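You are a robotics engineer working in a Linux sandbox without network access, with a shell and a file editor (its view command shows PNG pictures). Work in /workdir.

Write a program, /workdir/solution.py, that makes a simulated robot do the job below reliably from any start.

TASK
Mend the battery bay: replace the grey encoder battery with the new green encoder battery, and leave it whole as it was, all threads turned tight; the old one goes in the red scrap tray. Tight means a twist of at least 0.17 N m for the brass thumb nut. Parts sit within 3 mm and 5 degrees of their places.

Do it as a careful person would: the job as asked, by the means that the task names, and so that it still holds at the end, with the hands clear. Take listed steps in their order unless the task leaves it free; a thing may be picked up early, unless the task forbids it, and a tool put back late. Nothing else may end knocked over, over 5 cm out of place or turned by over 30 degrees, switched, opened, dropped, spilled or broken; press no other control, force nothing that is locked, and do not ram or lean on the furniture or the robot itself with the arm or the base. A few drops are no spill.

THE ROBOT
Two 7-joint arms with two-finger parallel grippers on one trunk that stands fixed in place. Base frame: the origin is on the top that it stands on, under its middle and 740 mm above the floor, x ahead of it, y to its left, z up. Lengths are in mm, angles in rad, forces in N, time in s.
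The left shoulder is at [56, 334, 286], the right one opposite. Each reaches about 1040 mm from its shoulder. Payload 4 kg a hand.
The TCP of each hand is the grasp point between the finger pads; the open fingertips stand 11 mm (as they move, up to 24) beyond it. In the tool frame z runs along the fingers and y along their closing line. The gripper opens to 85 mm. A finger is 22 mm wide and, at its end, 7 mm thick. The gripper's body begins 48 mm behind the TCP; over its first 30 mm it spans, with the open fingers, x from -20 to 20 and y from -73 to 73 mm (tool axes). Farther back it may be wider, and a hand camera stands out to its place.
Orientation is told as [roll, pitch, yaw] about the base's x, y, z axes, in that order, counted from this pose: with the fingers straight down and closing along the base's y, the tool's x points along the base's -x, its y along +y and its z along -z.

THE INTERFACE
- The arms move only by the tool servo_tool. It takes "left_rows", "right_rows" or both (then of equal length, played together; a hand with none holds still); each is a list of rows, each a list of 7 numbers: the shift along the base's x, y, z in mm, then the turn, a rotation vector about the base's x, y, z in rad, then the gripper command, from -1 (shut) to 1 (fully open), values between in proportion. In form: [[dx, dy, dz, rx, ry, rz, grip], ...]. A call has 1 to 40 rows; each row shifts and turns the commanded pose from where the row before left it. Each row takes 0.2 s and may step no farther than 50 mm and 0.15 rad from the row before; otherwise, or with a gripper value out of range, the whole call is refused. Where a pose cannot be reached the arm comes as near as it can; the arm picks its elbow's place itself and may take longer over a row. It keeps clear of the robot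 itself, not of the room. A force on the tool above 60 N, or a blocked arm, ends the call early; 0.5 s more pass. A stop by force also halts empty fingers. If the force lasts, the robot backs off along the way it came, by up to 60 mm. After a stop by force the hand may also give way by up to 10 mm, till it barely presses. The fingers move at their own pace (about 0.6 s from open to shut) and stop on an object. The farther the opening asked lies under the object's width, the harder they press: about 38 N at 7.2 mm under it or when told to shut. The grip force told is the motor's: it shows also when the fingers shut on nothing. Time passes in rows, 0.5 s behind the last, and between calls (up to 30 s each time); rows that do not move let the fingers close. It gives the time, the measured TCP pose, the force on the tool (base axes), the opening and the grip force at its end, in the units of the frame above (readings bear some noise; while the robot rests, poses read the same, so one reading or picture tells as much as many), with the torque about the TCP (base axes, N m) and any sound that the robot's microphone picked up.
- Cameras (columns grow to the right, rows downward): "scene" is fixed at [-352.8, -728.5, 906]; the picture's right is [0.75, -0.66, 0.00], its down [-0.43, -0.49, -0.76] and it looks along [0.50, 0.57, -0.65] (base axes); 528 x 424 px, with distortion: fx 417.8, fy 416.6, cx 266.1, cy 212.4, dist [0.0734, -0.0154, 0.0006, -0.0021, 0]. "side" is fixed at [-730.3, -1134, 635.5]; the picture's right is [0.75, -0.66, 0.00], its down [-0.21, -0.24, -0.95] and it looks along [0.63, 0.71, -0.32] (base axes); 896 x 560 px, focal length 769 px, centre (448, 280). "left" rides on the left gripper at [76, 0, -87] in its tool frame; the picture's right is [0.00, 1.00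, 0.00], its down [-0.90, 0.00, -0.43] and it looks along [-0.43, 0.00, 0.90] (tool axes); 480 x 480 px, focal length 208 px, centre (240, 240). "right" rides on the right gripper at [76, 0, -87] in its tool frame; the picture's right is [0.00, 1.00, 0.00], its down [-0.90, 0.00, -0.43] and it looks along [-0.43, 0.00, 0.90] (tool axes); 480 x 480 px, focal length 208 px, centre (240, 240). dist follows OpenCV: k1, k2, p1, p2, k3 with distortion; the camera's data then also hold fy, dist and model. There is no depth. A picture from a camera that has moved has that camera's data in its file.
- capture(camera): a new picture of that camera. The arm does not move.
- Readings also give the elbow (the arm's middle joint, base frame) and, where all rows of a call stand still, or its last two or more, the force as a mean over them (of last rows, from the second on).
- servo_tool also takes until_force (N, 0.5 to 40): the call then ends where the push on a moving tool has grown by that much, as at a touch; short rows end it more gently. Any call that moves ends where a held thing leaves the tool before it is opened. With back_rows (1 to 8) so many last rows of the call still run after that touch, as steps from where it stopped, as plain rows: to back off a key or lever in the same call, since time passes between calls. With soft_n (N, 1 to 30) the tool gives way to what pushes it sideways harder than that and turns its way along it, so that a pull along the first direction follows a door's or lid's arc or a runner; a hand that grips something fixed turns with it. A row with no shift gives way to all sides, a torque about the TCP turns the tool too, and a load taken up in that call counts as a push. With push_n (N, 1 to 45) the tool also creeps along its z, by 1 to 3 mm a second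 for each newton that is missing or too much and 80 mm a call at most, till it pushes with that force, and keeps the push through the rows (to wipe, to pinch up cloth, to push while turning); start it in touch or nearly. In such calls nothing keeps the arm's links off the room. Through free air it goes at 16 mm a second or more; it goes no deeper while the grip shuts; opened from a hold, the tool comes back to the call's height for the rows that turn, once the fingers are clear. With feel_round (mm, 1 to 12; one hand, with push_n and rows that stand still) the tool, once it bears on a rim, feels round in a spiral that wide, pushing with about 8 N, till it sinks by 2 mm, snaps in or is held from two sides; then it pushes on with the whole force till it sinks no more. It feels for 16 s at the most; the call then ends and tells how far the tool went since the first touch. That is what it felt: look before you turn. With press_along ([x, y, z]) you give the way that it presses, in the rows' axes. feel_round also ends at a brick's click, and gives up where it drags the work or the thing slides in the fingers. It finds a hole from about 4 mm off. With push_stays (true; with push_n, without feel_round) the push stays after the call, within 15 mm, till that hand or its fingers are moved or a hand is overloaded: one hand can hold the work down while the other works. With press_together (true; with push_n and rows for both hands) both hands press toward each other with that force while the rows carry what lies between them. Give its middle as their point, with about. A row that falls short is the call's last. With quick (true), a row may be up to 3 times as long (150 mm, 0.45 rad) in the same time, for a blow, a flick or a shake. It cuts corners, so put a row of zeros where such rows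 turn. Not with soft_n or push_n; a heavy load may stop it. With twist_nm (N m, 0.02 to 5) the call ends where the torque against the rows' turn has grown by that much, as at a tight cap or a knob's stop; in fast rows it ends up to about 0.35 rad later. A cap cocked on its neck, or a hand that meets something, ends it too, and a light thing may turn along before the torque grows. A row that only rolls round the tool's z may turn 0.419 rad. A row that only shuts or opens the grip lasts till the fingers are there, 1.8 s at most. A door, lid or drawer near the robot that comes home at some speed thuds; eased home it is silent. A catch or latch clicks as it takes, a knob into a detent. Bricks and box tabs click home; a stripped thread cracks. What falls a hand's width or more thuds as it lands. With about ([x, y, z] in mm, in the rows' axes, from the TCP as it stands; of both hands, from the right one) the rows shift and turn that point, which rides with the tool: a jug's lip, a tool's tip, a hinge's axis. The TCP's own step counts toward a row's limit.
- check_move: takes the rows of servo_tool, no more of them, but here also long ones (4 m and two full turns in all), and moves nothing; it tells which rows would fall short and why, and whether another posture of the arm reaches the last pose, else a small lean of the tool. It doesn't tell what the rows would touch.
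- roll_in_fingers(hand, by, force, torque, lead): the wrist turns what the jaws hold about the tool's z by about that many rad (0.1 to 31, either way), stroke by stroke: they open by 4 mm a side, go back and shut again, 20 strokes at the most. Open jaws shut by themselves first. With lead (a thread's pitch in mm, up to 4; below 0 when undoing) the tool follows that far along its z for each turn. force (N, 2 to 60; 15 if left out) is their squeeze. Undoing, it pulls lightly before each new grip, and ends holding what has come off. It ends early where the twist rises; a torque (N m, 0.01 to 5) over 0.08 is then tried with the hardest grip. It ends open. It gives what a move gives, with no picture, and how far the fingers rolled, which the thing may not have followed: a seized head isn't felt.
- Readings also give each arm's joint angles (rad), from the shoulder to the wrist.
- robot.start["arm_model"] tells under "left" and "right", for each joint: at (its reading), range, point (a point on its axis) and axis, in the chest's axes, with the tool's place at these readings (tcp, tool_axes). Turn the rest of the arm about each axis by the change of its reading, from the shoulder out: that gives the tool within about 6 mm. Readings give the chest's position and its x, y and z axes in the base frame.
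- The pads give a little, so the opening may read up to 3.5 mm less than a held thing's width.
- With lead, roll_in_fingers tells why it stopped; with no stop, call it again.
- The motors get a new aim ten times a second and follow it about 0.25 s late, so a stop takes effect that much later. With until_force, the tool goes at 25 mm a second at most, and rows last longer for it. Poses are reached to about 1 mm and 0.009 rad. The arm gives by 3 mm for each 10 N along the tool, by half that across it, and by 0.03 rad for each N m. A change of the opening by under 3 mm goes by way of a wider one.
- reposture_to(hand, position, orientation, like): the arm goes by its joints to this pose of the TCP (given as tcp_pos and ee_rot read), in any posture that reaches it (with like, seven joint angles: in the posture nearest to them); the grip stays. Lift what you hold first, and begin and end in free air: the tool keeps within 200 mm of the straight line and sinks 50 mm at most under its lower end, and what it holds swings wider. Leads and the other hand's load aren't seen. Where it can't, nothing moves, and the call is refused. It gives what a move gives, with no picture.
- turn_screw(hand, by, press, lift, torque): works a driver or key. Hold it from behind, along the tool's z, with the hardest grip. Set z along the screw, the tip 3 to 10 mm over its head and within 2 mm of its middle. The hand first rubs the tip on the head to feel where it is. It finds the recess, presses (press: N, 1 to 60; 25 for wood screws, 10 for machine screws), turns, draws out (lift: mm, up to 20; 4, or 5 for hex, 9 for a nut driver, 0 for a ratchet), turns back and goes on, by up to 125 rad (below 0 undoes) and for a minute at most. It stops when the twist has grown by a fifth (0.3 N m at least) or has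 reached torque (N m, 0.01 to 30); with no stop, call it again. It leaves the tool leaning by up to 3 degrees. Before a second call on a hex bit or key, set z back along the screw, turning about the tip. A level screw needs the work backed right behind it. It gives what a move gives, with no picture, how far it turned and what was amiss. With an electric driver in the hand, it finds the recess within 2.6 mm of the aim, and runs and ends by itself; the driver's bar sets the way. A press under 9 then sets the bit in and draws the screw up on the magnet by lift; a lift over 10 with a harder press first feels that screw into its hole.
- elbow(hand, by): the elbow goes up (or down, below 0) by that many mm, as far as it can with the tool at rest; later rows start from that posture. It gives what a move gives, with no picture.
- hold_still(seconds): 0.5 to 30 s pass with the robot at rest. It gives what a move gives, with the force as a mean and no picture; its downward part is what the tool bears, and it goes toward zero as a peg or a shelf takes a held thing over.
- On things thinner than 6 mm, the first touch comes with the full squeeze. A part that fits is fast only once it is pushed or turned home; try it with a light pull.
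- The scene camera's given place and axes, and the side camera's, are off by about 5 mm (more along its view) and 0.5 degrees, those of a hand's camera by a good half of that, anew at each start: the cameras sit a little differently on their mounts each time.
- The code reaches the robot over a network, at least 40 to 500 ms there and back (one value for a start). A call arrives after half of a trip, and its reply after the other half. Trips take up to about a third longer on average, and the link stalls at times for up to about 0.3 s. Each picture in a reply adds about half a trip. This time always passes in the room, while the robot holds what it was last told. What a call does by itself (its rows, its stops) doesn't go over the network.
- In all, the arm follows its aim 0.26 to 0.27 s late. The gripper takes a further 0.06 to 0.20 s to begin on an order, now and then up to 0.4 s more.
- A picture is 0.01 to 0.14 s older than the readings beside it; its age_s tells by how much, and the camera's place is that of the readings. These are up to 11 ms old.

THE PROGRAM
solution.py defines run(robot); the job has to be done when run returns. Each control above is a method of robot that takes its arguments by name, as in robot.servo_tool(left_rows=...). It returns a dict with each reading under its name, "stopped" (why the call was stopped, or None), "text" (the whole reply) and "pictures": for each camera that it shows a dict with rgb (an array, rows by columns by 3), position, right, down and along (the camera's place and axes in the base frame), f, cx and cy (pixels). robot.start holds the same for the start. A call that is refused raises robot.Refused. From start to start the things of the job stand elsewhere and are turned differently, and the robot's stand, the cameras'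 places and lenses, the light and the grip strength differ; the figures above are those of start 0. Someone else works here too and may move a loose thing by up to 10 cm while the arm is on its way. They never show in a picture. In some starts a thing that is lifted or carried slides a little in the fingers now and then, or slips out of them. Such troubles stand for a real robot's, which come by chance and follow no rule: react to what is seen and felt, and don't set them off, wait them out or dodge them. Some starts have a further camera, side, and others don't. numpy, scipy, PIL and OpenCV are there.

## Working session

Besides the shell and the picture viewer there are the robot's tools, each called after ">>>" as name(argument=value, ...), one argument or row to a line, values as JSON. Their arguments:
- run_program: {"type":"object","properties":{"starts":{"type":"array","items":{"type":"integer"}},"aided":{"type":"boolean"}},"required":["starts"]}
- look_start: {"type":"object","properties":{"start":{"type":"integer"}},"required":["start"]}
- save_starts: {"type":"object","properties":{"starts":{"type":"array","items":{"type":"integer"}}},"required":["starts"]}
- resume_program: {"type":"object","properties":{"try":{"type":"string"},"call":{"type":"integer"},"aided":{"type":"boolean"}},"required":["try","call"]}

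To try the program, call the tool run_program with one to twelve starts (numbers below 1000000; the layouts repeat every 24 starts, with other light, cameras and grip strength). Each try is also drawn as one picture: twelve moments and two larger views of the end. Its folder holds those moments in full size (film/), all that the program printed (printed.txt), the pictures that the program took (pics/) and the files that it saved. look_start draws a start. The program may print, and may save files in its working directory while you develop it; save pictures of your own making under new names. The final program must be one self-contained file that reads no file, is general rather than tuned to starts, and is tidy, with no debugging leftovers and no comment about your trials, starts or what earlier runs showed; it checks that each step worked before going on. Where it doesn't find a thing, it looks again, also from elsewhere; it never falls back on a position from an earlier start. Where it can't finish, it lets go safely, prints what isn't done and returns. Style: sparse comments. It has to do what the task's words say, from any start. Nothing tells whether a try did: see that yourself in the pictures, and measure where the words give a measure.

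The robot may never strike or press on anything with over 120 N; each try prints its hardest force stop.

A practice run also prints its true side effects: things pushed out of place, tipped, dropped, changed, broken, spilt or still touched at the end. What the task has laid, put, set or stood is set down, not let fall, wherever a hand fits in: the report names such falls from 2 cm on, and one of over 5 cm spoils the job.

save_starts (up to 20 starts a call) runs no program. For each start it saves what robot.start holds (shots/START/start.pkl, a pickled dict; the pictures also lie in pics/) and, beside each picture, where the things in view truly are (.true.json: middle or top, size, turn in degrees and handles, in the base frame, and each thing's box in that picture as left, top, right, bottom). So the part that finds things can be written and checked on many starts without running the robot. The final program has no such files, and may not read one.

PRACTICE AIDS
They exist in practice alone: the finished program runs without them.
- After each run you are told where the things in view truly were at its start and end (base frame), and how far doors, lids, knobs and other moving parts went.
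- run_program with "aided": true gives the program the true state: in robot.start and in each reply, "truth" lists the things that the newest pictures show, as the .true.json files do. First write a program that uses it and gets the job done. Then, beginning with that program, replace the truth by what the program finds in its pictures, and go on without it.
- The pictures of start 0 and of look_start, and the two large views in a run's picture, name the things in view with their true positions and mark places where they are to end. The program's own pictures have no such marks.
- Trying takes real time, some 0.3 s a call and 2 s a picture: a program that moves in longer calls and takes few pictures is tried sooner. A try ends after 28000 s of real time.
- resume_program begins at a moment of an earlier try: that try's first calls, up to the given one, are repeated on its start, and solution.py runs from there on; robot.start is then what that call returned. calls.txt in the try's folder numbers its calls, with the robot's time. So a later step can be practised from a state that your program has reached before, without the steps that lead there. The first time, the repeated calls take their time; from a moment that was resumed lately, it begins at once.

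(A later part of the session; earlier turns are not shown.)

```bash
cd /workdir/dev; cat p2_see.py
```

```text
# ---------------------------------------------------------------- seeing

HUES = {"brass": (46, 22, 0.2), "green": (130, 36, 0.13), "red": (2, 16, 0.3), "blue": (222, 22, 0.3)}
BEARINGS = ring(1, 0, 36)[:, :2]
OUTLINE_INSET_PX = 0.6


def extent(pixels):
    """How far a shape reaches toward each bearing in the picture."""
    return (pixels @ BEARINGS.T).max(0)


def sample(image, pixels):
    return map_coordinates(image, [pixels[..., 1], pixels[..., 0]], order=1)


class View:
    """A white-balanced picture with its camera; mount corrects the camera's given place and axes."""

    def __init__(self, picture, mount):
        self.focal, self.centre = picture["f"], np.array([picture["cx"], picture["cy"]])
        self.given_eye = np.array(picture["position"], float)
        self.given_axes = np.array([picture["right"], picture["down"], picture["along"]], float)
        self.remount(mount)
        rgb = picture["rgb"].astype(np.float32)
        some = rgb[::4, ::4].reshape(-1, 3)
        low, high = np.percentile(some.min(1), [70, 94])
        white = np.maximum(np.median(some[(some.min(1) >= low) & (some.min(1) <= high)], 0), 1)
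        self.rgb = np.minimum(rgb / white, 250 / white.max())
        self.grey = self.rgb.mean(2)
        fine = cv2.resize(cv2.GaussianBlur(self.rgb, (0, 0), 0.7), None, fx=2, fy=2)
        self.hsv = cv2.split(cv2.cvtColor(fine, cv2.COLOR_RGB2HSV))

    def remount(self, mount):
        self.eye = self.given_eye + mount[:3] @ self.given_axes
        self.axes = Rotation.from_rotvec(mount[3:], degrees=True).as_matrix() @ self.given_axes

    def project(self, points):
        q = (np.asarray(points) - self.eye) @ self.axes.T
        return q[..., :2] / np.maximum(q[..., 2:], 1) * self.focal + self.centre

    def level_point(self, pixel, z):
        ray = np.append((pixel - self.centre) / self.focal, 1) @ self.axes
        return self.eye + ray * (z - self.eye[2]) / min(ray[2], -1e-3)

    def mask(self, colour):
        """Where the colour is, at twice the picture's size, cut at half its local strength."""
        hue, saturation, value = self.hsv
        if colour == "black":
            around = cv2.morphologyEx(value, cv2.MORPH_CLOSE, np.ones((71, 71), np.uint8))
            found = (value < 0.55 * around) & (saturation * value < 0.07)
        else:
            middle, spread, least = HUES[colour]
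            chroma = saturation * value * (abs(wrap(hue - middle)) < spread)
            peak = cv2.dilate(chroma, np.ones((7, 7), np.uint8))
            found = (chroma > 0.45 * peak) & (saturation > least) & (chroma > 0.07)
        return cv2.morphologyEx(found.astype(np.uint8), cv2.MORPH_OPEN, np.ones((3, 3), np.uint8))

    def blobs(self, colour):
        mask = cv2.morphologyEx(self.mask(colour), cv2.MORPH_CLOSE, np.ones((5, 5), np.uint8))
        contours = cv2.findContours(mask, cv2.RETR_EXTERNAL, cv2.CHAIN_APPROX_NONE)[0]
        return [c[:, 0] / 2 - 0.25 for c in contours if cv2.contourArea(c) > 100]

    def slopes(self, blur):
        level = cv2.GaussianBlur(np.log(self.grey + 0.15), (0, 0), blur)
        return [cv2.Sobel(level, cv2.CV_32F, *order) * blur / 8 for order in ((1, 0), (0, 1))]

    def edge_pixels(self, edges, poses):
        """Pixels and normals of a model's edges, for one pose or a stack of them."""
        pixels = self.project(apply(poses, edges[:, :3]))
        along = self.project(apply(poses, edges[:, :3] + edges[:, 3:])) - pixels
        return pixels, along[..., ::-1] * [1, -1] / (norm(along, axis=-1, keepdims=True) + 1e-9)


def blob_middle(blob):
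    return (blob.min(0) + blob.max(0)) / 2


def outline_error(view, thing, pose, reach):
    return extent(view.project(apply(pose, thing.outline))) - OUTLINE_INSET_PX - reach


def slid(pose, x, y, yaw, z=0.0):
    """The pose shifted and turned about the vertical through it."""
    return frame(pose[:3, 3] + [x, y, z], yaw) @ shifted(pose, -pose[:3, 3])


def fit_outline(view, thing, blob, pose_of, spread):
    """Fit a thing's outline to a blob; gives the pose and the share of the outline that agrees."""
    reach = extent(blob)
    fit = least_squares(lambda x: np.r_[outline_error(view, thing, pose_of(*x), reach), x / spread],
                        np.zeros(len(spread)), loss="soft_l1")
    fit = least_squares(lambda x: np.r_[outline_error(view, thing, pose_of(*x), reach), x / spread],
                        fit.x, loss="cauchy", f_scale=0.6)
    return pose_of(*fit.x), np.exp(-(fit.fun[:len(reach)] / 1.8) ** 2).mean()


def edge_scores(view, edges, poses, blur=1.5):
    pixels, normals = view.edge_pixels(edges, np.array(poses))
    gx, gy = (sample(g, pixels) for g in view.slopes(blur))
    across = abs(gx * normals[..., 0] + gy * normals[..., 1])
    along = abs(gx * normals[..., 1] - gy * normals[..., 0])
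    return ((across - along) / (np.hypot(gx, gy) + 0.04)).mean(-1)


def fit_edges(view, edges, pose_of, spread, start=None):
    """Pull a model's edges onto the picture's; gives the pose and the share of them that agrees."""
    x = np.zeros(len(spread)) if start is None else np.array(start, float)
    gx, gy = view.slopes(0.8)
    for span in (4.0, 2.5, 2.5):
        pixels, normals = view.edge_pixels(edges, pose_of(*x))
        steps = np.arange(-span, span + 0.1, 0.25)
        probes = pixels[:, None] + steps[:, None] * normals[:, None]
        strength = abs(sample(gx, probes) * normals[:, :1] + sample(gy, probes) * normals[:, 1:])
        strength = cv2.GaussianBlur(strength, (7, 1), 1.5)
        offset = steps[strength.argmax(1)]
        clear = (strength.max(1) > 0.015) & (abs(offset) < span)
        found = pixels + offset[:, None] * normals

        def error(x):
            miss = ((view.edge_pixels(edges, pose_of(*x))[0] - found) * normals).sum(1)
            return np.r_[miss[clear], x / spread]

        fit = least_squares(error, x, loss="cauchy", f_scale=0.5)
        x = fit.x
    return pose_of(*x), (abs(fit.fun[:-len(x)]) < 1.0).sum() / len(edges)


def level_guesses(place, span, step, yaws):
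    shifts = np.arange(-span, span + 0.1, step)
    offsets = np.array([(x, y, 0) for x in shifts for y in shifts])
    poses = np.repeat([frame(place, yaw) for yaw in yaws], len(offsets), 0)
    poses[:, :3, 3] += np.tile(offsets, (len(yaws), 1))
    return poses


def sight_coloured(view, thing, allowed):
    """Every fair match of a coloured thing that stands on the table, as (agreement, pose)."""
    found = []
    for blob in view.blobs(thing.colour):
        place = view.level_point(blob_middle(blob), thing.half[2])
        if not allowed(place):
            continue
        guess = min((frame(place, yaw) for yaw in ([0] if isinstance(thing, Nut) else range(0, 180, 15))),
                    key=lambda pose: outline_error(view, thing, pose, extent(blob)).std())
        spread = [50, 50, 0.01 if isinstance(thing, Nut) else 90]
        pose, agreement = fit_outline(view, thing, blob, lambda *x: slid(guess, *x), spread)
        if agreement > 0.4:
            found.append((agreement, pose))
    return found


def sight_cover(view, cover, allowed):
    found = []
    for blob in view.blobs("black"):
        place = view.level_point(blob_middle(blob), cover.resting(np.eye(4))[2, 3])
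        size = np.ptp(blob, axis=0).max() * ((place - view.eye) @ view.axes[2]) / view.focal
        if not (allowed(place) and 20 < size < 60):
            continue
        guesses = level_guesses(place, 3, 1.5, range(0, 180, 3))
        guess = guesses[edge_scores(view, cover.edges, guesses).argmax()]
        pose, agreement = fit_edges(view, cover.edges, lambda *x: slid(guess, *x), [20, 20, 20])
        if agreement > 0.45:
            found.append((agreement, pose))
    return found


def label_sense(view, pose):
    """Positive where the label's lighter upper line lies toward the battery's y axis."""
    x, y = np.meshgrid(np.arange(-15, 15.1, 0.5), np.arange(-7.25, 7.3, 0.5))
    patch = sample(view.grey, view.project(apply(pose, np.dstack([x, y, np.full_like(x, Battery.half[2])]))))
    paper = np.median(patch[:, abs(x[0]) > 12], axis=1)[:, None]
    ink = np.clip(0.96 - patch / np.maximum(paper, 1e-3), 0, 1) * (abs(x) < 11)
    return -(ink * np.sign(y)).sum() / (ink.sum() + 5)


def sight_bay(views):
    """The bay's frame from its two nuts: x along the studs, y away from the robot."""
    nut = Nut("nut", 1)
    for view in views:
        places = []
        for blob in view.blobs("brass"):
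            place = view.level_point(blob_middle(blob), nut.seat[2, 3])
            if on_bench(place) and abs(outline_error(view, nut, frame(place), extent(blob))).mean() < 2:
                places.append(place * [1, 1, 0])
        blue = view.mask("blue").astype(np.float32)
        for a, b in itertools.permutations(places, 2):
            if a[1] > b[1] and abs(norm(a - b) - STUD_SPACING) < 9:
                bay = frame((a + b) / 2, np.degrees(np.arctan2(b[1] - a[1], b[0] - a[0])))
                if sample(blue, 2 * view.project(apply(bay, rectangle_edges(160, 100, 5)[:, :3]))).mean() > 0.2:
                    return bay
    return None


def calibrate(views, bay, nuts):
    """Solve the camera's mount and the bay's frame together from several views of the seated nuts."""
    sightings = []
    for view in views:
        reaches = [extent(blob) for blob in view.blobs("brass")]
        for nut in nuts if reaches else []:
            errors = [outline_error(view, nut, bay @ nut.seat, reach) for reach in reaches]
            best = np.argmin([abs(error).mean() for error in errors])
            if abs(errors[best]).mean() < 22 and abs(errors[best].mean()) < 2.5:
                sightings.append((view, nut, reaches[best]))
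    if len(sightings) < 6:
        raise Setback("the thumb nuts were not seen well enough")

    def error(x):
        for view in views:
            view.remount(x[:6])
        pose = slid(bay, *x[6:9])
        misses = [outline_error(view, nut, pose @ nut.seat, reach) + x[9] for view, nut, reach in sightings]
        return np.r_[np.concatenate(misses), x[:3] / 10, x[3:6] * 2]

    fit = least_squares(error, np.zeros(10), loss="soft_l1")
    fit = least_squares(error, fit.x, loss="cauchy", f_scale=0.4)
    if np.median(abs(error(fit.x))) > 0.7:
        raise Setback("the views of the thumb nuts do not agree")
    return fit.x[:6], slid(bay, *fit.x[6:9])


def sight_leaflet(views):
    """Find the leaning plane on which the views show the same print."""
    prints = []
    for view in views:
        detail = cv2.GaussianBlur(view.grey, (0, 0), 1.2) - cv2.GaussianBlur(view.grey, (0, 0), 5)
        detail[int(view.centre[1]) + 15:] = 0
        prints.append(np.tanh(detail / 0.06))
    ys = np.arange(-360, 361, 4.0)
    grid = np.dstack(np.meshgrid([0.0], ys, np.arange(10, 230, 5.0))).reshape(len(ys), 3, -1).swapaxes(1, 2)

    def match(x, yaw):
        points = apply(Leaflet(x, 0, yaw).foot, grid)
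        seen = [sample(image, view.project(points)) for image, view in zip(prints, views)]
        return sum(a * b for a, b in itertools.combinations(seen, 2)).mean(1)

    x, yaw = max(itertools.product(range(140, 330, 4), range(-12, 13, 2)), key=lambda c: match(*c).sum())
    x, yaw = max(itertools.product(x + np.arange(-3, 4), yaw + np.arange(-2, 2.1, 0.5)), key=lambda c: match(*c).sum())
    columns = match(x, yaw)
    window = np.convolve(np.clip(columns, -0.05, 0.1), np.ones(101), "same")
    return Leaflet(x, ys[window > 0.98 * window.max()].mean(), yaw)
```

```bash
cd /workdir/dev; cat p3_arm.py
```

```text
# ---------------------------------------------------------------- the arms

UPPER_ARM, FOREARM, HAND_LENGTH = 420.8, 314.3, 310.0
STILL = [0.0] * 6


def steps_between(a, b, step):
    count = int(np.ceil(max(distance(a, b) / step, angle(a, b) / 8, 1)))
    return [np.r_[b[:3, 3] - a[:3, 3], turn_between(a, b)] / count] * count


def rolls(by, step=11.3):
    count = int(np.ceil(max(abs(by) / step, 1)))
    return [[0, 0, 0, 0, 0, np.radians(by) / count]] * count


class Arm:
    def __init__(self, robot, name):
        self.robot, self.name = robot, name
        self.side = 1 if name == "left" else -1
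        foot = robot.start["arm_model"][name]["point"][0]
        self.shoulder = np.add(robot.start["chest position"], [foot[0], foot[1], 0])
        self.mount = np.zeros(6)
        self.bay = None
        self.opening = 85.0
        self.load = None
        self.grasp = None
        self.read(robot.start)

    def read(self, reply):
        self.pose = frame(reply[self.name + "_tcp_pos"], *np.degrees(reply[self.name + "_ee_rot"])[::-1]) @ DOWN
        self.force, self.torque, self.width, self.joints = (
            np.array(reply[f"{self.name}_{key}"]) for key in ("ft_force", "torque", "grip_width", "joint angles"))
        self.stopped, self.text = reply["stopped"], reply["text"]
        if self.load and self.width < self.opening + 2:
            lost, self.load = self.load, None
            lost.pose = None
            raise Setback(f"the {lost.name} slipped out of the fingers")

    def mirrored(self, x, y, z, yaw):
        """An upright pose, given for the left arm, as this arm takes it."""
        return upright((x, self.side * y, z), self.side * yaw)

    def posture(self, hands):
        """Joint angles for a stack of poses with the elbow right above the arm's line, and which are in reach."""
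        wrist = hands[:, :3, 3] - HAND_LENGTH * hands[:, :3, 2] - self.shoulder
        bearing = np.arctan2(wrist[:, 1], wrist[:, 0])
        cosine = ((wrist ** 2).sum(1) - UPPER_ARM ** 2 - FOREARM ** 2) / (2 * UPPER_ARM * FOREARM)
        bend = np.arccos(np.clip(cosine, -1, 1))
        stoop = (np.arctan2(norm(wrist[:, :2], axis=1), wrist[:, 2])
                 - np.arctan2(FOREARM * np.sin(bend), UPPER_ARM + FOREARM * np.cos(bend)))
        rest = Rotation.from_euler("ZY", np.c_[bearing, stoop + bend]).inv().as_matrix() @ hands[:, :3, :3]
        sign = np.where(rest[:, 0, 2] < -abs(rest[:, 1, 2]), -1, 1)
        swivel = np.arctan2(sign * rest[:, 1, 2], sign * rest[:, 0, 2])
        flex = sign * np.arccos(np.clip(rest[:, 2, 2], -1, 1))
        roll = np.arctan2(-sign * rest[:, 2, 1], sign * rest[:, 2, 0])
        joints = np.c_[-self.side * bearing, stoop, 0 * bend, bend, self.side * swivel, flex, self.side * roll]
        return joints, (abs(bend - 1.4) < 1.05) & (abs(flex) < 1.95) & (abs(roll) < 2.92)

    def strain(self, hand):
        """A cost for postures near a joint's limit or with the wrist straight."""
        bend, _, flex, roll = self.posture(hand[None])[0][0, 3:]
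        return 30 * max(bend - 2.2, 0) + 2 * max(abs(roll) - 1.8, 0) + 12 * max(0.35 - flex, 0)

    def neutral(self, place):
        """The heading at which the last joint is in the middle of its range."""
        return np.degrees(np.arctan2(self.shoulder[1] - place[1], self.shoulder[0] - place[0]))

    def turning(self, place, start, end):
        """Upright poses at a place that lead from one pose's heading to another's, the way that the wrist allows."""
        offsets = []
        for hand in (start, end):
            neutral = self.neutral(backed(hand, HAND_LENGTH)[:3, 3])
            offsets.append(np.clip(wrap(heading(hand) - neutral) + wrap(neutral - self.neutral(place)), -145, 145))
        return np.array([upright(place, self.neutral(place) + offset)
                         for offset in np.linspace(*offsets, 2 + int(np.ptp(offsets) / 15))])

    def servo(self, rows, **options):
        grip = float(np.clip(self.opening / 42.5 - 1, -1, 1))
        for first in range(0, len(rows), 40):
            batch = [[*map(float, row), grip] for row in rows[first:first + 40]]
            self.read(self.robot.servo_tool(**{self.name + "_rows": batch}, **options))
            if self.stopped:
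                return

    def grip(self, opening):
        if opening != self.opening:
            self.opening = opening
            self.servo([STILL])

    def move(self, goal, tolerance=3.0, step=30.0, **options):
        """Go straight to a pose through free air."""
        for _ in range(3):
            if distance(self.pose, goal) < tolerance and angle(self.pose, goal) < 0.6 * tolerance:
                return
            self.servo(steps_between(self.pose, goal, step), **options)
            if self.stopped and "left the tool" not in self.stopped:
                raise Setback(f"the {self.name} hand met something")
            if not self.stopped and distance(self.pose, goal) > 15:
                break
        if distance(self.pose, goal) > tolerance + 3 or angle(self.pose, goal) > 4:
            raise Setback(f"the {self.name} hand fell short of its goal")

    def touch(self, goal, force=3.5, step=1.5):
        """Go slowly toward a pose; tells whether something was met."""
        self.servo(steps_between(self.pose, goal, step), until_force=force)
        return bool(self.stopped)

    def swing(self, goal):
        """Go to a pose by the joints, which also brings the elbow back above the arm's line."""
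        orientation = Rotation.from_matrix((goal @ DOWN)[:3, :3]).as_euler("xyz")
        self.read(self.robot.reposture_to(hand=self.name, position=goal[:3, 3].tolist(),
                                          orientation=orientation.tolist(),
                                          like=self.posture(goal[None])[0][0].tolist()))
        if self.stopped or distance(self.pose, goal) > 10:
            raise Setback(f"the {self.name} arm was held up")

    def look(self):
        return View(self.robot.capture(camera=self.name)["pictures"][self.name], self.mount)


# ---------------------------------------------------------------- planning

FINGER_ROOM = 13.0
CAMERA_POST = [((0, 0, 0), (0, 0, 48), 55), ((0, 0, 0), (0, 0, 90), 42), ((-8, 0, 105), (-145, 0, 720), 22)]
CAMERA_BRACKET = (frame((-13, 0, 96.5)), np.array([90.0, 29.0, 11.5]))
BAY_PLATE = np.array([88.0, 58.0, 5.0])
BAY_PARTS = [((0, 0, 25), (73, 42, 25))] + [((s * STUD_SPACING / 2, 0, z), half) for s in (-1, 1)
                                            for z, half in ((63.5, (7, 7, 13.5)), (86, (3, 3, 8.5)))]


def crowding(gap, wanted):
    return 12 * np.maximum(0, 1 - gap / wanted) ** 2


class Cell:
    """What is known of the surroundings, and where a hand fits among them."""

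    def __init__(self, arms, things):
        self.arms, self.things = arms, things
        self.bay = None
        self.leaflet = None
        self.barred = []
        self.rods = list(CAMERA_POST)
        for arm in arms:
            foot = arm.shoulder * [1, 1, 0]
            self.rods += [(foot, arm.shoulder + [0, 0, 150], 51), (foot - [45, 0, 0], foot + [-45, 0, 85], 38),
                          (arm.shoulder - [0, 0, 50], arm.shoulder + [0, 0, 50], 62)]

    def hub(self):
        return at_height(self.bay, TRAVEL_Z)[:3, 3]

    def gap(self, points, ignored):
        """How far points are from everything but the bench top and one thing."""
        boxes = [CAMERA_BRACKET] + [(self.bay @ frame(place), half) for place, half in BAY_PARTS]
        boxes += [(thing.pose @ pose, half) for thing in self.things if thing is not ignored and thing.pose is not None
                  for pose, half in thing.boxes()]
        gaps = [box_gap(points, *box) for box in boxes] + [rod_gap(points, *rod) for rod in self.rods]
        gaps += [BENCH_DEPTH - points[..., 0], box_gap(points, self.leaflet.pose, self.leaflet.half) - 6]
        return np.min(gaps, 0)

    def room(self, arm, way, opening, thing=None, grasp=None):
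        """The least room about the hand, and about what it holds, along a stack of poses."""
        if not arm.posture(way)[1].all():
            return -np.inf
        balls = hand_balls(opening)
        if grasp:
            balls = np.vstack([balls, np.insert(apply(inv(grasp.hand), thing.corners()), 3, 0, axis=1)])
        return (self.gap(apply(way, balls[:, :3]), thing) - balls[:, 3]).min()

    def access_cost(self, arm, hand, thing, grasp):
        """The cost of opening the fingers at a pose and carrying the thing between there and the bay."""
        if any(distance(hand, other) < 12 and angle(hand, other) < 10 for other in self.barred):
            return np.inf
        hover, least = hovering(hand), np.inf
        for way, opening, held in ((hand[None], grasp.width + FINGER_ROOM, None),
                                   (between(hand, hover), grasp.width + FINGER_ROOM, None),
                                   (between(backed(hand, 35), hover), grasp.width, grasp),
                                   (between(hover, arm.turning(self.hub(), hover, hover)[0]), grasp.width, grasp)):
            least = min(least, self.room(arm, way, opening, thing, held))
            if least < 1:
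                return np.inf
        return crowding(least, 18) + arm.strain(hand)

    def choose_target(self, arm, thing, grasp, hand, targets):
        """The cheapest of the targets for a thing so held, as (cost, pose)."""
        hands = targets.poses @ grasp.hand
        costs = targets.costs + lean(hands) / 6 + abs(wrap(heading(hands) - heading(hand))) / 60
        usable = np.flatnonzero((lean(hands) < targets.lean + 5) & arm.posture(hands)[1])
        best = np.inf, None
        for i in usable[np.argsort(costs[usable])][:300]:
            if costs[i] > best[0] - 0.5:
                break
            cost = costs[i] + self.access_cost(arm, hands[i], thing, grasp)
            if cost < best[0] and targets.taken_again:
                plain = thing.plain_grasp(arm.side)
                cost += self.access_cost(arm, targets.poses[i] @ plain.hand, thing, plain)
            if cost < best[0]:
                best = cost, targets.poses[i]
        return best

    def choose_grasp(self, thing, targets, active):
        """The arm and grasp that take the thing to one of the targets most easily, or None."""
        picks = [(grasp.cost + 10 * (arm is not active) + self.access_cost(arm, thing.pose @ grasp.hand, thing, grasp),
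                  arm, grasp) for arm in self.arms for grasp in thing.grasps()]
        plans = []
        for cost, arm, grasp in sorted(picks, key=lambda pick: pick[0]):
            if cost == np.inf or len(plans) == 4:
                break
            onward = self.choose_target(arm, thing, grasp, thing.pose @ grasp.hand, targets)[0]
            if onward < np.inf:
                plans.append((cost + onward, arm, grasp))
        return min(plans, key=lambda plan: plan[0])[1:] if plans else None

    def spots(self, thing):
        """Free places on the bench for a thing, near the bay and well apart from the rest."""
        poses = level_guesses(thing.resting(self.bay)[:3, 3], 288, 16, heading(self.bay) + np.arange(0, 180, 30))
        poses = poses[abs(poses[:, 0, 3] - BENCH_DEPTH / 2) < BENCH_DEPTH / 2 - 20]
        points = apply(poses, thing.corners())
        gaps = np.minimum(self.gap(points, thing), box_gap(points, self.bay, BAY_PLATE) + 4).min(1)
        costs = crowding(gaps, 40) + norm(poses[:, :3, 3] - self.bay[:3, 3], axis=1) / 40
        poses, costs = poses[gaps > 12], costs[gaps > 12]
        return Targets(np.vstack([poses, poses @ frame(yaw=180)]), np.r_[costs, costs], 45, taken_again=True)
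```

```bash
cd /workdir/dev; cat p4_job.py
```

```text
# ---------------------------------------------------------------- the job

STATIONS = [(150, 740, 400, 0), (180, 520, 410, -45), (215, 330, 420, -90), (165, 120, 340, 180)]
OVERVIEWS = [(150, -90, 280, 180), (110, 0, 280, 150), (120, -150, 300, 130)]
THREAD_TURNS = 6.0
NUT_OPEN, NUT_LIGHT, NUT_HARD = 34.0, 19.0, 13.0


class Job:
    def __init__(self, robot):
        self.troubles = (Setback, robot.Refused)
        self.arms = [Arm(robot, "right"), Arm(robot, "left")]
        self.arm = None
        self.stations = {}
        self.nuts = [Nut("right thumb nut", 1), Nut("left thumb nut", -1)]
        self.cover, self.tray = Cover("cover"), Tray("scrap tray")
        self.old, self.new = Battery("grey battery", None), Battery("green battery", "green")
        self.cell = Cell(self.arms, [*self.nuts, self.cover, self.old, self.new, self.tray])
        for thing in (*self.nuts, self.cover, self.old):
            thing.seated = True

    def steps(self):
        return ([(f"find the bay with the {arm.name} hand", self.survey, arm) for arm in self.arms]
                + [(f"find the {thing.name}", self.locate, thing) for thing in (self.new, self.tray)]
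                + [(f"take off the {nut.name}", self.remove_nut, nut) for nut in self.nuts]
                + [("take off the cover", self.lay_aside, self.cover),
                   ("put the grey battery in the scrap tray", self.scrap, self.old),
                   ("fit the green battery", self.fit_battery, self.new),
                   ("refit the cover", self.fit_cover, self.cover)]
                + [(f"refit and tighten the {nut.name}", self.fit_nut, nut) for nut in self.nuts])

    def persist(self, step, subject):
        for _ in range(8):
            try:
                return step(subject)
            except self.troubles as trouble:
                print(f"Setback: {trouble}")
                self.draw_back()
        raise Failure("too many setbacks")

    def draw_back(self):
        with suppress(*self.troubles):
            self.arm.move(hovering(self.arm.pose), step=10)

    # ------------------------------------------------------------ getting about

    def walk(self, arm, last):
        """Swing an arm from station to station between its resting place and the bench."""
        stations = [arm.mirrored(*station) for station in STATIONS]
        if arm not in self.stations:
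            x, y = arm.pose[:2, 3]
            arm.move(upright((min(x - 30, 260), y, 400), heading(arm.pose)), tolerance=8)
            self.stations[arm] = int(np.argmin([distance(arm.pose, station) for station in stations]))
            arm.swing(stations[self.stations[arm]])
        while self.stations[arm] != last:
            self.stations[arm] += 1 if last > self.stations[arm] else -1
            arm.swing(stations[self.stations[arm]])

    def rest(self, arm):
        if arm is self.arm and self.cell.leaflet:
            self.travel(arm.mirrored(*STATIONS[-1]))
        self.walk(arm, 0)

    def use(self, arm):
        if arm is not self.arm:
            self.rest(self.arms[arm is self.arms[0]])
            self.arm = arm
        self.walk(arm, len(STATIONS) - 1)
        if arm.bay is not None:
            self.cell.bay = arm.bay
            for thing in self.cell.things:
                if thing.seated:
                    thing.pose = arm.bay @ thing.seat

    def travel(self, goal):
        """Go to a hovering pose, making the turn on the spot wherever there is room for it."""
        arm = self.arm
        start = hovering(arm.pose)
        arm.move(start, step=20)
        for place in (start[:3, 3], goal[:3, 3], self.cell.hub()):
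            turn = arm.turning(place, start, goal)
            way = np.vstack([between(start, turn[0]), turn, between(turn[-1], goal)])
            if self.cell.room(arm, way, arm.width, arm.load, arm.load and arm.grasp) > 6:
                break
        arm.move(turn[0], tolerance=5)
        if len(turn) > 2 or abs(arm.joints[2]) > 0.25:
            arm.swing(turn[-1])
        arm.move(goal)
        if abs(arm.joints[2]) > 0.25 and lean(goal) < 5:
            arm.swing(goal)

    # ------------------------------------------------------------ looking

    def survey(self, arm):
        self.use(arm)
        views = [arm.look()]
        for overview in OVERVIEWS:
            arm.move(arm.mirrored(*overview))
            views.append(arm.look())
            bay = sight_bay(views[::-1])
            if bay is not None:
                break
        else:
            raise Setback("the battery bay was not seen")
        x, y = bay[0, 3], bay[1, 3] * arm.side
        for go, *where in ((arm.move, x, y, 160, 180), (arm.swing, x, y - 30, 150, 90), (arm.move, x + 10, y, 150, 0)):
            go(arm.mirrored(*where))
            views.append(arm.look())
        arm.mount, arm.bay = calibrate(views[1:], bay, self.nuts)
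        views[0].remount(arm.mount)
        self.cell.leaflet = sight_leaflet(views[:-2])
        self.use(arm)
        for view in views:
            self.notice(view)

    def sight(self, thing, view):
        """The best match of a loose thing in a view, as (agreement, pose)."""
        twins = [other.pose for other in self.cell.things
                 if other is not thing and type(other) is type(thing) and other.pose is not None]

        def allowed(place):
            return (on_bench(place) and not self.cell.leaflet.hides(view.eye, place)
                    and all(norm(twin[:3, 3] - place) > 18 for twin in twins))

        found = (sight_cover if thing is self.cover else sight_coloured)(view, thing, allowed)
        if not found:
            return 0.0, None
        agreement, pose = max(found, key=lambda match: match[0])
        if thing.pose is not None:
            turn = wrap(heading(thing.pose) - heading(pose))
            pose = slid(pose, 0, 0, turn if isinstance(thing, Nut) else 180 * round(turn / 180))
        if thing is self.new and agreement > 0.75 and label_sense(view, pose) < -0.06:
            pose = slid(pose, 0, 0, 180)
        return agreement, pose

    def notice(self, view):
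        """Keep track of the things that lie about; tells whether one of them has been moved."""
        moved = False
        for thing in (self.new, self.tray):
            if not thing.seated and thing is not self.arm.load:
                agreement, pose = self.sight(thing, view)
                if agreement > 0.75:
                    moved |= thing.pose is None or distance(pose, thing.pose) > 10
                    thing.pose = pose
        return moved

    def confirm(self, thing):
        """Look again at a loose thing that the hand is above."""
        before = thing.pose
        thing.pose = self.sight(thing, self.arm.look())[1]
        if thing.pose is None or distance(before, thing.pose) > 7 or angle(before, thing.pose) > 12:
            raise Setback(f"the {thing.name} is not where it was")

    def locate(self, thing):
        """Look round for a thing whose place is not known."""
        if thing.pose is not None:
            return
        best = 0.0, None
        for arm in sorted(self.arms, key=lambda arm: arm is not self.arm):
            x = self.cell.bay[0, 3]
            for lookout in ((x, -120, 170, 90), (x, 0, 170, 90), (x, 0, 200, 180), (x, -150, 200, 180),
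                            (x, -150, 200, 0), (x, 0, 200, 0)):
                self.use(arm)
                if self.cell.room(arm, arm.mirrored(*lookout)[None], 85) > 10:
                    self.travel(arm.mirrored(*lookout))
                    arm.grip(85)
                    best = max(best, self.sight(thing, arm.look()), key=lambda match: match[0])
                    thing.pose = best[1]
                    if best[0] > 0.75:
                        return
        if thing.pose is None:
            raise Failure(f"the {thing.name} is nowhere to be seen")

    # ------------------------------------------------------------ handling

    def descend(self, hand):
        """Bring the open fingers down round a thing."""
        self.arm.move(backed(hand, 24), tolerance=2.0, step=20)
        if not self.arm.touch(hand, force=6, step=3):
            self.arm.move(hand, tolerance=0.9)
        elif distance(self.arm.pose, hand) > 6:
            raise Setback("the fingers met something on their way down")

    def take(self, thing, arm, grasp):
        self.use(arm)
        arm.grip(grasp.width + FINGER_ROOM)
        self.travel(hovering(thing.pose @ grasp.hand))
        if not thing.seated:
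            self.confirm(thing)
            arm.move(backed(thing.pose @ grasp.hand, 40), step=20)
            self.confirm(thing)
        self.descend(thing.pose @ grasp.hand)
        miss = (inv(thing.pose @ grasp.hand) @ arm.pose)[:3, 3] * [1, 0, 1]
        arm.grip(grasp.width - 10)
        if abs(arm.width - grasp.width) > 4:
            arm.grip(grasp.width + FINGER_ROOM)
            raise Setback(f"the fingers did not get the {thing.name}")
        self.lift(thing, grasp._replace(hand=grasp.hand @ frame(miss)))

    def lift(self, thing, grasp):
        arm, seated = self.arm, thing.seated
        arm.load, arm.grasp, thing.seated = thing, grasp, False
        if seated and arm.touch(raised(arm.pose, thing.entry), force=25, step=3):
            raise Setback(f"the {thing.name} did not come free")
        arm.move(hovering(arm.pose), step=20)

    def fetch(self, thing, targets):
        """Pick the thing up in a way that suits one of the targets; tells whether there is such a way."""
        if self.arm.load is not thing:
            self.locate(thing)
            plan = self.cell.choose_grasp(thing, targets, self.arm)
            if plan:
                self.take(thing, *plan)
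        return self.arm.load is thing

    def release(self):
        arm = self.arm
        arm.load.pose, arm.load = arm.pose @ inv(arm.grasp.hand), None
        arm.grip(arm.grasp.width + FINGER_ROOM)

    def carry(self, targets):
        """Carry the load to above one of the targets, and give that one."""
        arm = self.arm
        target = self.cell.choose_target(arm, arm.load, arm.grasp, arm.pose, targets)[1]
        if target is None:
            raise Setback(f"there is no room to put the {arm.load.name} down")
        self.travel(hovering(target @ arm.grasp.hand))
        return target

    def set_down(self, targets):
        arm, thing = self.arm, self.arm.load
        target = self.carry(targets)
        hand = target @ arm.grasp.hand
        if self.notice(arm.look()):
            raise Setback("something on the bench has been moved")
        arm.move(backed(hand, 36), step=20)
        if not arm.touch(backed(hand, -8), step=2) or distance(arm.pose, hand) > 14:
            raise Setback(f"the {thing.name} did not come down where it should")
        self.release()
        thing.pose = target
        arm.move(hovering(hand), step=20)

    def lay_aside(self, thing):
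        if not self.fetch(thing, self.cell.spots(thing)):
            raise Failure(f"no hand fits round the {thing.name}")
        self.set_down(self.cell.spots(thing))
        thing.pose = self.sight(thing, self.arm.look())[1]

    def seats(self, thing, yaws):
        return Targets(np.array([self.cell.bay @ thing.seat @ frame(yaw=yaw) for yaw in yaws]), np.zeros(len(yaws)), 0)

    def fetch_upright(self, thing, yaws):
        """Pick a thing up so that it can be seated, moving it to a better place first if need be."""
        if not self.fetch(thing, self.seats(thing, yaws)):
            self.lay_aside(thing)
            if not self.fetch(thing, self.seats(thing, yaws)):
                raise Setback(f"the {thing.name} still lies awkwardly")

    def insert(self, targets, short=0.0):
        """Lower the load into its seat, feeling for it where it catches, until it is that short of home."""
        arm, thing = self.arm, self.arm.load
        target = self.carry(targets)
        arm.look()
        hand = target @ arm.grasp.hand
        arm.move(raised(hand, thing.entry), tolerance=0.8, step=10)
        arm.touch(raised(hand, short - 4), force=4)
        for _ in range(4):
            if arm.pose[2, 3] < hand[2, 3] + short + 2:
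                return
            arm.servo([STILL] * 3, push_n=8, feel_round=4)
        raise Setback(f"the {thing.name} did not go in")

    # ------------------------------------------------------------ the thumb nuts

    def stroke(self, nut, sense, squeeze, step=11.3, **options):
        """Take a new grip on a nut on its stud and give it half a turn; sense 1 undoes it."""
        arm = self.arm
        middle = upright(nut.pose[:3, 3] + [0, 0, nut.grip_depth + nut.rise], 90 * arm.side)
        arm.grip(NUT_OPEN)
        if distance(arm.pose, middle) > 12 or abs(arm.joints[2]) > 0.9:
            self.travel(hovering(middle))
            self.descend(middle)
        arm.servo(rolls(-90 * sense - wrap(heading(arm.pose) - heading(middle))))
        arm.move(slid(middle, 0, 0, -90 * sense), tolerance=1.2)
        arm.grip(squeeze)
        if abs(arm.width - 2 * nut.half[0]) > 3.5:
            arm.grip(NUT_OPEN)
            raise Setback(f"the fingers did not get the {nut.name}")
        arm.servo(rolls(180 * sense, step), **options)
        nut.rise = np.clip(nut.rise + sense * PITCH / 2, 0, THREAD_TURNS * PITCH)

    def remove_nut(self, nut):
        arm = self.arm
        for count in range(24 if nut.seated else 0):
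            self.stroke(nut, 1, NUT_LIGHT if count else NUT_HARD, twist_nm=0.8)
            if count >= 2 * THREAD_TURNS and not arm.touch(raised(arm.pose, 5), force=6, step=1):
                self.lift(nut, nut.plain_grasp(arm.side))
                break
        if nut.seated:
            raise Failure(f"the {nut.name} does not come off")
        self.lay_aside(nut)

    def start_nut(self, nut):
        self.fetch_upright(nut, range(0, 360, 30))
        arm = self.arm
        yaw = 90 * arm.side - heading(self.cell.bay @ nut.seat @ arm.grasp.hand)
        self.insert(self.seats(nut, [yaw]), short=THREAD_TURNS * PITCH)
        arm.servo(rolls(90) + rolls(-180), push_n=4)
        arm.load, nut.seated, nut.pose, nut.rise = None, True, self.cell.bay @ nut.seat, THREAD_TURNS * PITCH

    def fit_nut(self, nut):
        if not nut.seated:
            self.start_nut(nut)
        arm = self.arm
        for count in range(20):
            self.stroke(nut, -1, NUT_LIGHT, 11.3 if nut.rise > PITCH else 7, twist_nm=0.12,
                        **({"push_n": 4} if count < 2 else {}))
            if arm.stopped and nut.rise < 2 * PITCH and self.tighten():
                return self.draw_back()
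        raise Setback(f"the {nut.name} did not get tight")

    def tighten(self):
        """Turn the gripped nut on in small steps until it takes the twist asked for."""
        arm, twists = self.arm, [0.0] * 3
        arm.grip(NUT_HARD)
        while np.mean(twists[-3:]) < TIGHT_NM and wrap(heading(arm.pose) - 90 * arm.side) > -110:
            arm.servo(rolls(-2.0))
            twists.append(arm.torque[2])
        arm.grip(NUT_OPEN)
        return np.mean(twists[-3:]) >= TIGHT_NM

    # ------------------------------------------------------------ the batteries and the cover

    def in_tray(self, battery):
        self.locate(self.tray)
        middle = at_height(self.tray.pose, self.tray.floor + battery.half[2])
        poses = middle @ level_guesses((0, 0, 0), 12, 12, range(0, 360, 30))
        return Targets(poses, norm(poses[:, :3, 3] - middle[:3, 3], axis=1) / 4, 45)

    def scrap(self, battery):
        if not self.fetch(battery, self.in_tray(battery)):
            raise Failure("no hand reaches the scrap tray")
        self.set_down(self.in_tray(battery))
        self.arm.look()

    def leave_seated(self, thing):
        self.release()
        thing.seated, thing.pose = True, self.cell.bay @ thing.seat
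        self.arm.move(hovering(self.arm.pose), step=10)
        self.arm.look()

    def fit_battery(self, battery):
        self.fetch_upright(battery, [0])
        self.insert(self.seats(battery, [0]))
        self.arm.servo([STILL] * 6, push_n=18)
        self.leave_seated(battery)

    def fit_cover(self, cover):
        self.fetch_upright(cover, [0, 180])
        self.insert(self.seats(cover, [0, 180]))
        self.leave_seated(cover)

    def finish(self):
        """Put down whatever is still held and take the hands away."""
        with suppress(*self.troubles):
            if self.arm.load:
                self.set_down(self.cell.spots(self.arm.load))
        with suppress(*self.troubles):
            self.arm.grip(max(self.arm.opening, NUT_OPEN))
            self.rest(self.arm)


def run(robot):
    job = Job(robot)
    steps = job.steps()
    try:
        while steps:
            job.persist(*steps[0][1:])
            steps.pop(0)
        print("The battery bay is mended.")
    except Failure as failure:
        print(f"Stopped: {failure}. Not done: {'; '.join(step[0] for step in steps)}.")
    job.finish()
```

```bash
cd /workdir/dev; cat tail.py; cat pk.py; cat lg.sh; cat ed.py; cat x2.py; ls /workdir; ls /workdir/*run* 2>/dev/null | head -50
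```

```text
# ==== DEV ====
import pickle as _pk, traceback as _tb, sys as _sys, time as _time
_run, _print = run, print
_LOG = []; _PICS = []; _J = []
def _log(*a): _LOG.append(' '.join(str(x) for x in a))
def print(*a): _log('##', *a); _print(*[str(x)[:150] for x in a])
def _where():
    f, n = _sys._getframe(2), []
    while f and f.f_code.co_name not in ('persist', 'run'):
        if f.f_code.co_name not in ('servo',): n.append(f.f_code.co_name)
        f = f.f_back
    return '/'.join(n[::-1])
class _Proxy:
    def __init__(s, r): s.r, s.start, s.Refused, s.n = r, r.start, r.Refused, 0
    def __getattr__(s, name):
        def call(**k):
            s.n += 1
            try: t = getattr(s.r, name)(**k)
            except s.r.Refused as e:
                _log(s.n, _where(), 'REFUSED', e, k if name != 'servo_tool' else ''); raise
            if name == 'capture':
                tr = [x for x in t.get('truth', []) if any(w in x['name'] for w in ('thumb', 'battery cover', 'encoder b', 'scrap'))]
                _log(s.n, _where(), 'PIC', *[f"{x['name'].split()[0][:3] if 'cover' not in x['name'] else 'cov'}{[round(v) for v in x.get('centre', x.get('top'))]}y{x.get('yaw')}t{x.get('tilt')}".replace(' ', '') for x in tr])
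                a = [a for a in _J[0].arms if a.name == k['camera']]
                if a:
                    a = a[0]
                    _PICS.append(dict(n=s.n, where=_where(), hand=a.name, cam={q: v for q, v in t['pictures'][k['camera']].items() if q != 'rgb'}, pose=a.pose, w=a.width, mount=a.mount, bay=a.bay, load=a.load and a.load.name, grasp=a.grasp and a.grasp.hand, truth=t.get('truth'), leaflet=_J[0].cell.leaflet and _J[0].cell.leaflet.foot, known={x.name: x.pose for x in _J[0].cell.things}))
                return t
            h = k.get('hand') or ('left' if 'left_rows' in k else 'right' if 'right_rows' in k else _J[0].arm.name)
            extra = [l for l in t['text'].split('\n') if not l.startswith(('left_', 'right_', 'chest', 'time', 'truth', 'left joints', 'right joints', 'stopped'))]
            f = lambda v, d=1: ','.join(f'{x:.{d}f}' for x in v)
            _log(s.n, f"t{t['time']:.0f}", h[0].upper(), _where(), 'p', f(t[h + '_tcp_pos']), 'r', f(np.degrees(t[h + '_ee_rot'])), 'q', f(np.array(t[h + '_joint angles'])[[2, 4, 5, 6]]), 'F', f(t[h + '_ft_force']), 'T', f(t[h + '_torque'], 2), 'w', t[h + '_grip_width'], (t['stopped'] or '')[:90].replace('stopped in ', 'STOP '), *[e[:140] for e in extra])
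            return t
        return call
_init, _sight = Job.__init__, Job.sight
def _i(s, r): _J.append(s); _init(s, r)
def _s(s, thing, view, *a, **k):
    t0 = _time.process_time(); r = _sight(s, thing, view, *a, **k)
    _log('     sight', thing.name, round(r[0], 2), *(() if r[1] is None else (r[1][:3, 3].round(1), round(heading(r[1]), 1), 'up', r[1][2, :3].round(1))), f'{_time.process_time() - t0:.1f}s'); return r
Job.__init__, Job.sight = _i, _s
_cal = calibrate
def calibrate(*a):
    r = _cal(*a); _log('     calibrate', r[0].round(2), r[1][:3, 3].round(2), round(heading(r[1]), 2)); return r
def run(robot):
    try: _run(_Proxy(robot))
    except Exception:
        _log(_tb.format_exc()); _print(_tb.format_exc()[-600:])
    open('log.txt', 'w').write('\n'.join(_LOG) + '\n'); _pk.dump(_PICS, open('pics.pkl', 'wb'))
import pickle,glob,sys,os,cv2,types
from prog import *
from dat import grid
def pics(run):
    P=pickle.load(open(f'/workdir/runs/{run}/pics.pkl','rb'))
    F=sorted(f for f in glob.glob(f'/workdir/runs/{run}/pics/*.png') if not os.path.basename(f).startswith('000_'))
    F.sort(key=lambda f:int(os.path.basename(f).split('_')[0]))
    assert len(F)==len(P),(run,len(F),len(P))
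    for p,f in zip(P,F): p['file']=f; p['run']=run
    return [p for p in P if p['file']]
def rgb(p): return cv2.imread(p['file'])[:,:,::-1].copy()
def view(p): return View(dict(p['cam'],rgb=rgb(p)),p['mount'])
def true(p,name): return [t for t in p['truth'] or [] if name in t['name'] and 'centre' in t]
def pic(run,n): return [p for p in pics(run) if p['n']==n][0]
def crop(p,place,r=50,sc=3,draw=None):
    v=view(p); c=np.clip(v.project(np.array(place,float)),r,480-r).astype(int); im=cv2.resize(rgb(p)[c[1]-r:c[1]+r,c[0]-r:c[0]+r],None,fx=sc,fy=sc,interpolation=cv2.INTER_CUBIC)
    if draw is not None:
        for q in v.project(draw): cv2.circle(im,tuple(np.int32((q-c+r+.5)*sc)),1,(255,0,255),-1)
    return im
#!/bin/bash
# lg.sh run from to : log lines by call number
awk -v a=$2 -v b=$3 '{ if ($1 ~ /^[0-9]+$/) n=$1; if (n>=a && n<=b) print }' /workdir/runs/$1/log.txt | sed 's/the force on the tool chang.*/TOUCH/; s/ (left hand)//; s/ (right hand)//; s/fetch_upright\///; s/fetch\///' | cut -c1-${4:-200}
def sub(f,*pairs):
    s=open('/workdir/dev/'+f).read()
    for a,b in zip(pairs[::2],pairs[1::2]):
        assert s.count(a)==1,(f,s.count(a),a)
        s=s.replace(a,b)
    open('/workdir/dev/'+f,'w').write(s)
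def cut(f,a,b,new):
    s=open('/workdir/dev/'+f).read(); i=s.index(a); j=s.index(b,i+1) if b else len(s)
    open('/workdir/dev/'+f,'w').write(s[:i]+new+s[j:])
_KEY = {'cover': 'battery cover', 'grey battery': 'grey enc', 'green battery': 'green enc'}
_real = Job.sight
def _tsight(s, thing, view):
    if thing is s.tray: return _real(s, thing, view)
    T = [t for t in _PICS[-1]['truth'] if _KEY.get(thing.name, 'thumb') in t['name'] and 'centre' in t]
    if thing in s.nuts:
        o = s.nuts[thing is s.nuts[0]]
        T = [t for t in T if o.pose is None or norm(o.pose[:3, 3] - t['centre']) > 15]
    if not T or T[0]['centre'][2] < 0: return 0.0, None
    return 1.0, frame(T[0]['centre'], heading(thing.pose) if thing in s.nuts and thing.pose is not None else T[0]['yaw'])
Job.sight = _tsight
Battery.closing_axes = [frame(yaw=90), frame(yaw=270)]
_rng = np.random.default_rng(1)
def _drop(s, targets):
    arm, thing = s.arm, s.arm.load
    s.carry(s.cell.spots(thing)); arm.look()
    for pitch in _rng.permutation([15, -15] if thing is s.cover else [45, -45, 35, -35, 55, -55]):
        h = frame(arm.pose[:3, 3], heading(arm.pose), pitch) @ DOWN
        if s.cell.room(arm, between(arm.pose, h), 70, thing) > 10 and arm.strain(h) < 4: arm.move(h); break
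    back = upright(arm.pose[:3, 3], heading(arm.pose))
    s.release(); thing.pose = None; arm.move(back); _photo(s, thing)
def _photo(s, thing):
    arm = s.arm; s.locate(thing)
    G = [g for g in thing.grasps() if lean(thing.pose @ g.hand) < 20 and s.cell.access_cost(s.arm, thing.pose @ g.hand, thing, g) < 12]
    if G:
        g = min(G, key=lambda g: angle(thing.pose @ g.hand, s.arm.pose)); h = thing.pose @ g.hand
        s.arm.grip(g.width + 13); s.travel(hovering(h)); s.arm.look(); s.arm.move(backed(h, 40)); s.arm.look(); s.draw_back()
Job.set_down = _drop
def _again(s):
    def step(thing):
        try:
            if s.fetch(thing, s.cell.spots(thing)): s.set_down(None)
        except Failure as e: _log('FAIL', e)
    return step
def _nut(s):
    def step(n):
        try: s.remove_nut(n)
        except Failure as e: _log('FAIL', e)
    return step
_steps = Job.steps
Job.steps = lambda s: _steps(s)[:4] + [('n', _nut(s), n) for n in s.nuts] + [('again', _again(s), t) for t in [s.cover] + [s.old] * 4 + s.nuts * 2 + [s.new] * 2]
_persist = Job.persist
def _p(s, *a):
    try: _persist(s, *a)
    except Failure as e: _log('FAIL', e)
Job.persist = _p
__pycache__
dev
pics
runs
shots
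solution.py
start0
003_start0
004_start0
005_start0
006_start0
007_start0
008_start0
009_start0
010_start0
011_start1
011_start12
011_start15
011_start17
011_start18
011_start2
011_start21
011_start4
011_start5
011_start7
012_start0
012_start18
012_start4
012_start7
013_start0
013_start1
013_start10
013_start11
013_start13
013_start2
013_start21
013_start3
013_start5
013_start6
013_start8
013_start9
014_start13
014_start14
014_start3
014_start9
```

```bash
cd /workdir/dev; nproc; free -g
```

```text
2
               total        used        free      shared  buff/cache   available
Mem:               3           0           3           0           0           3
Swap:              0           0           0
```

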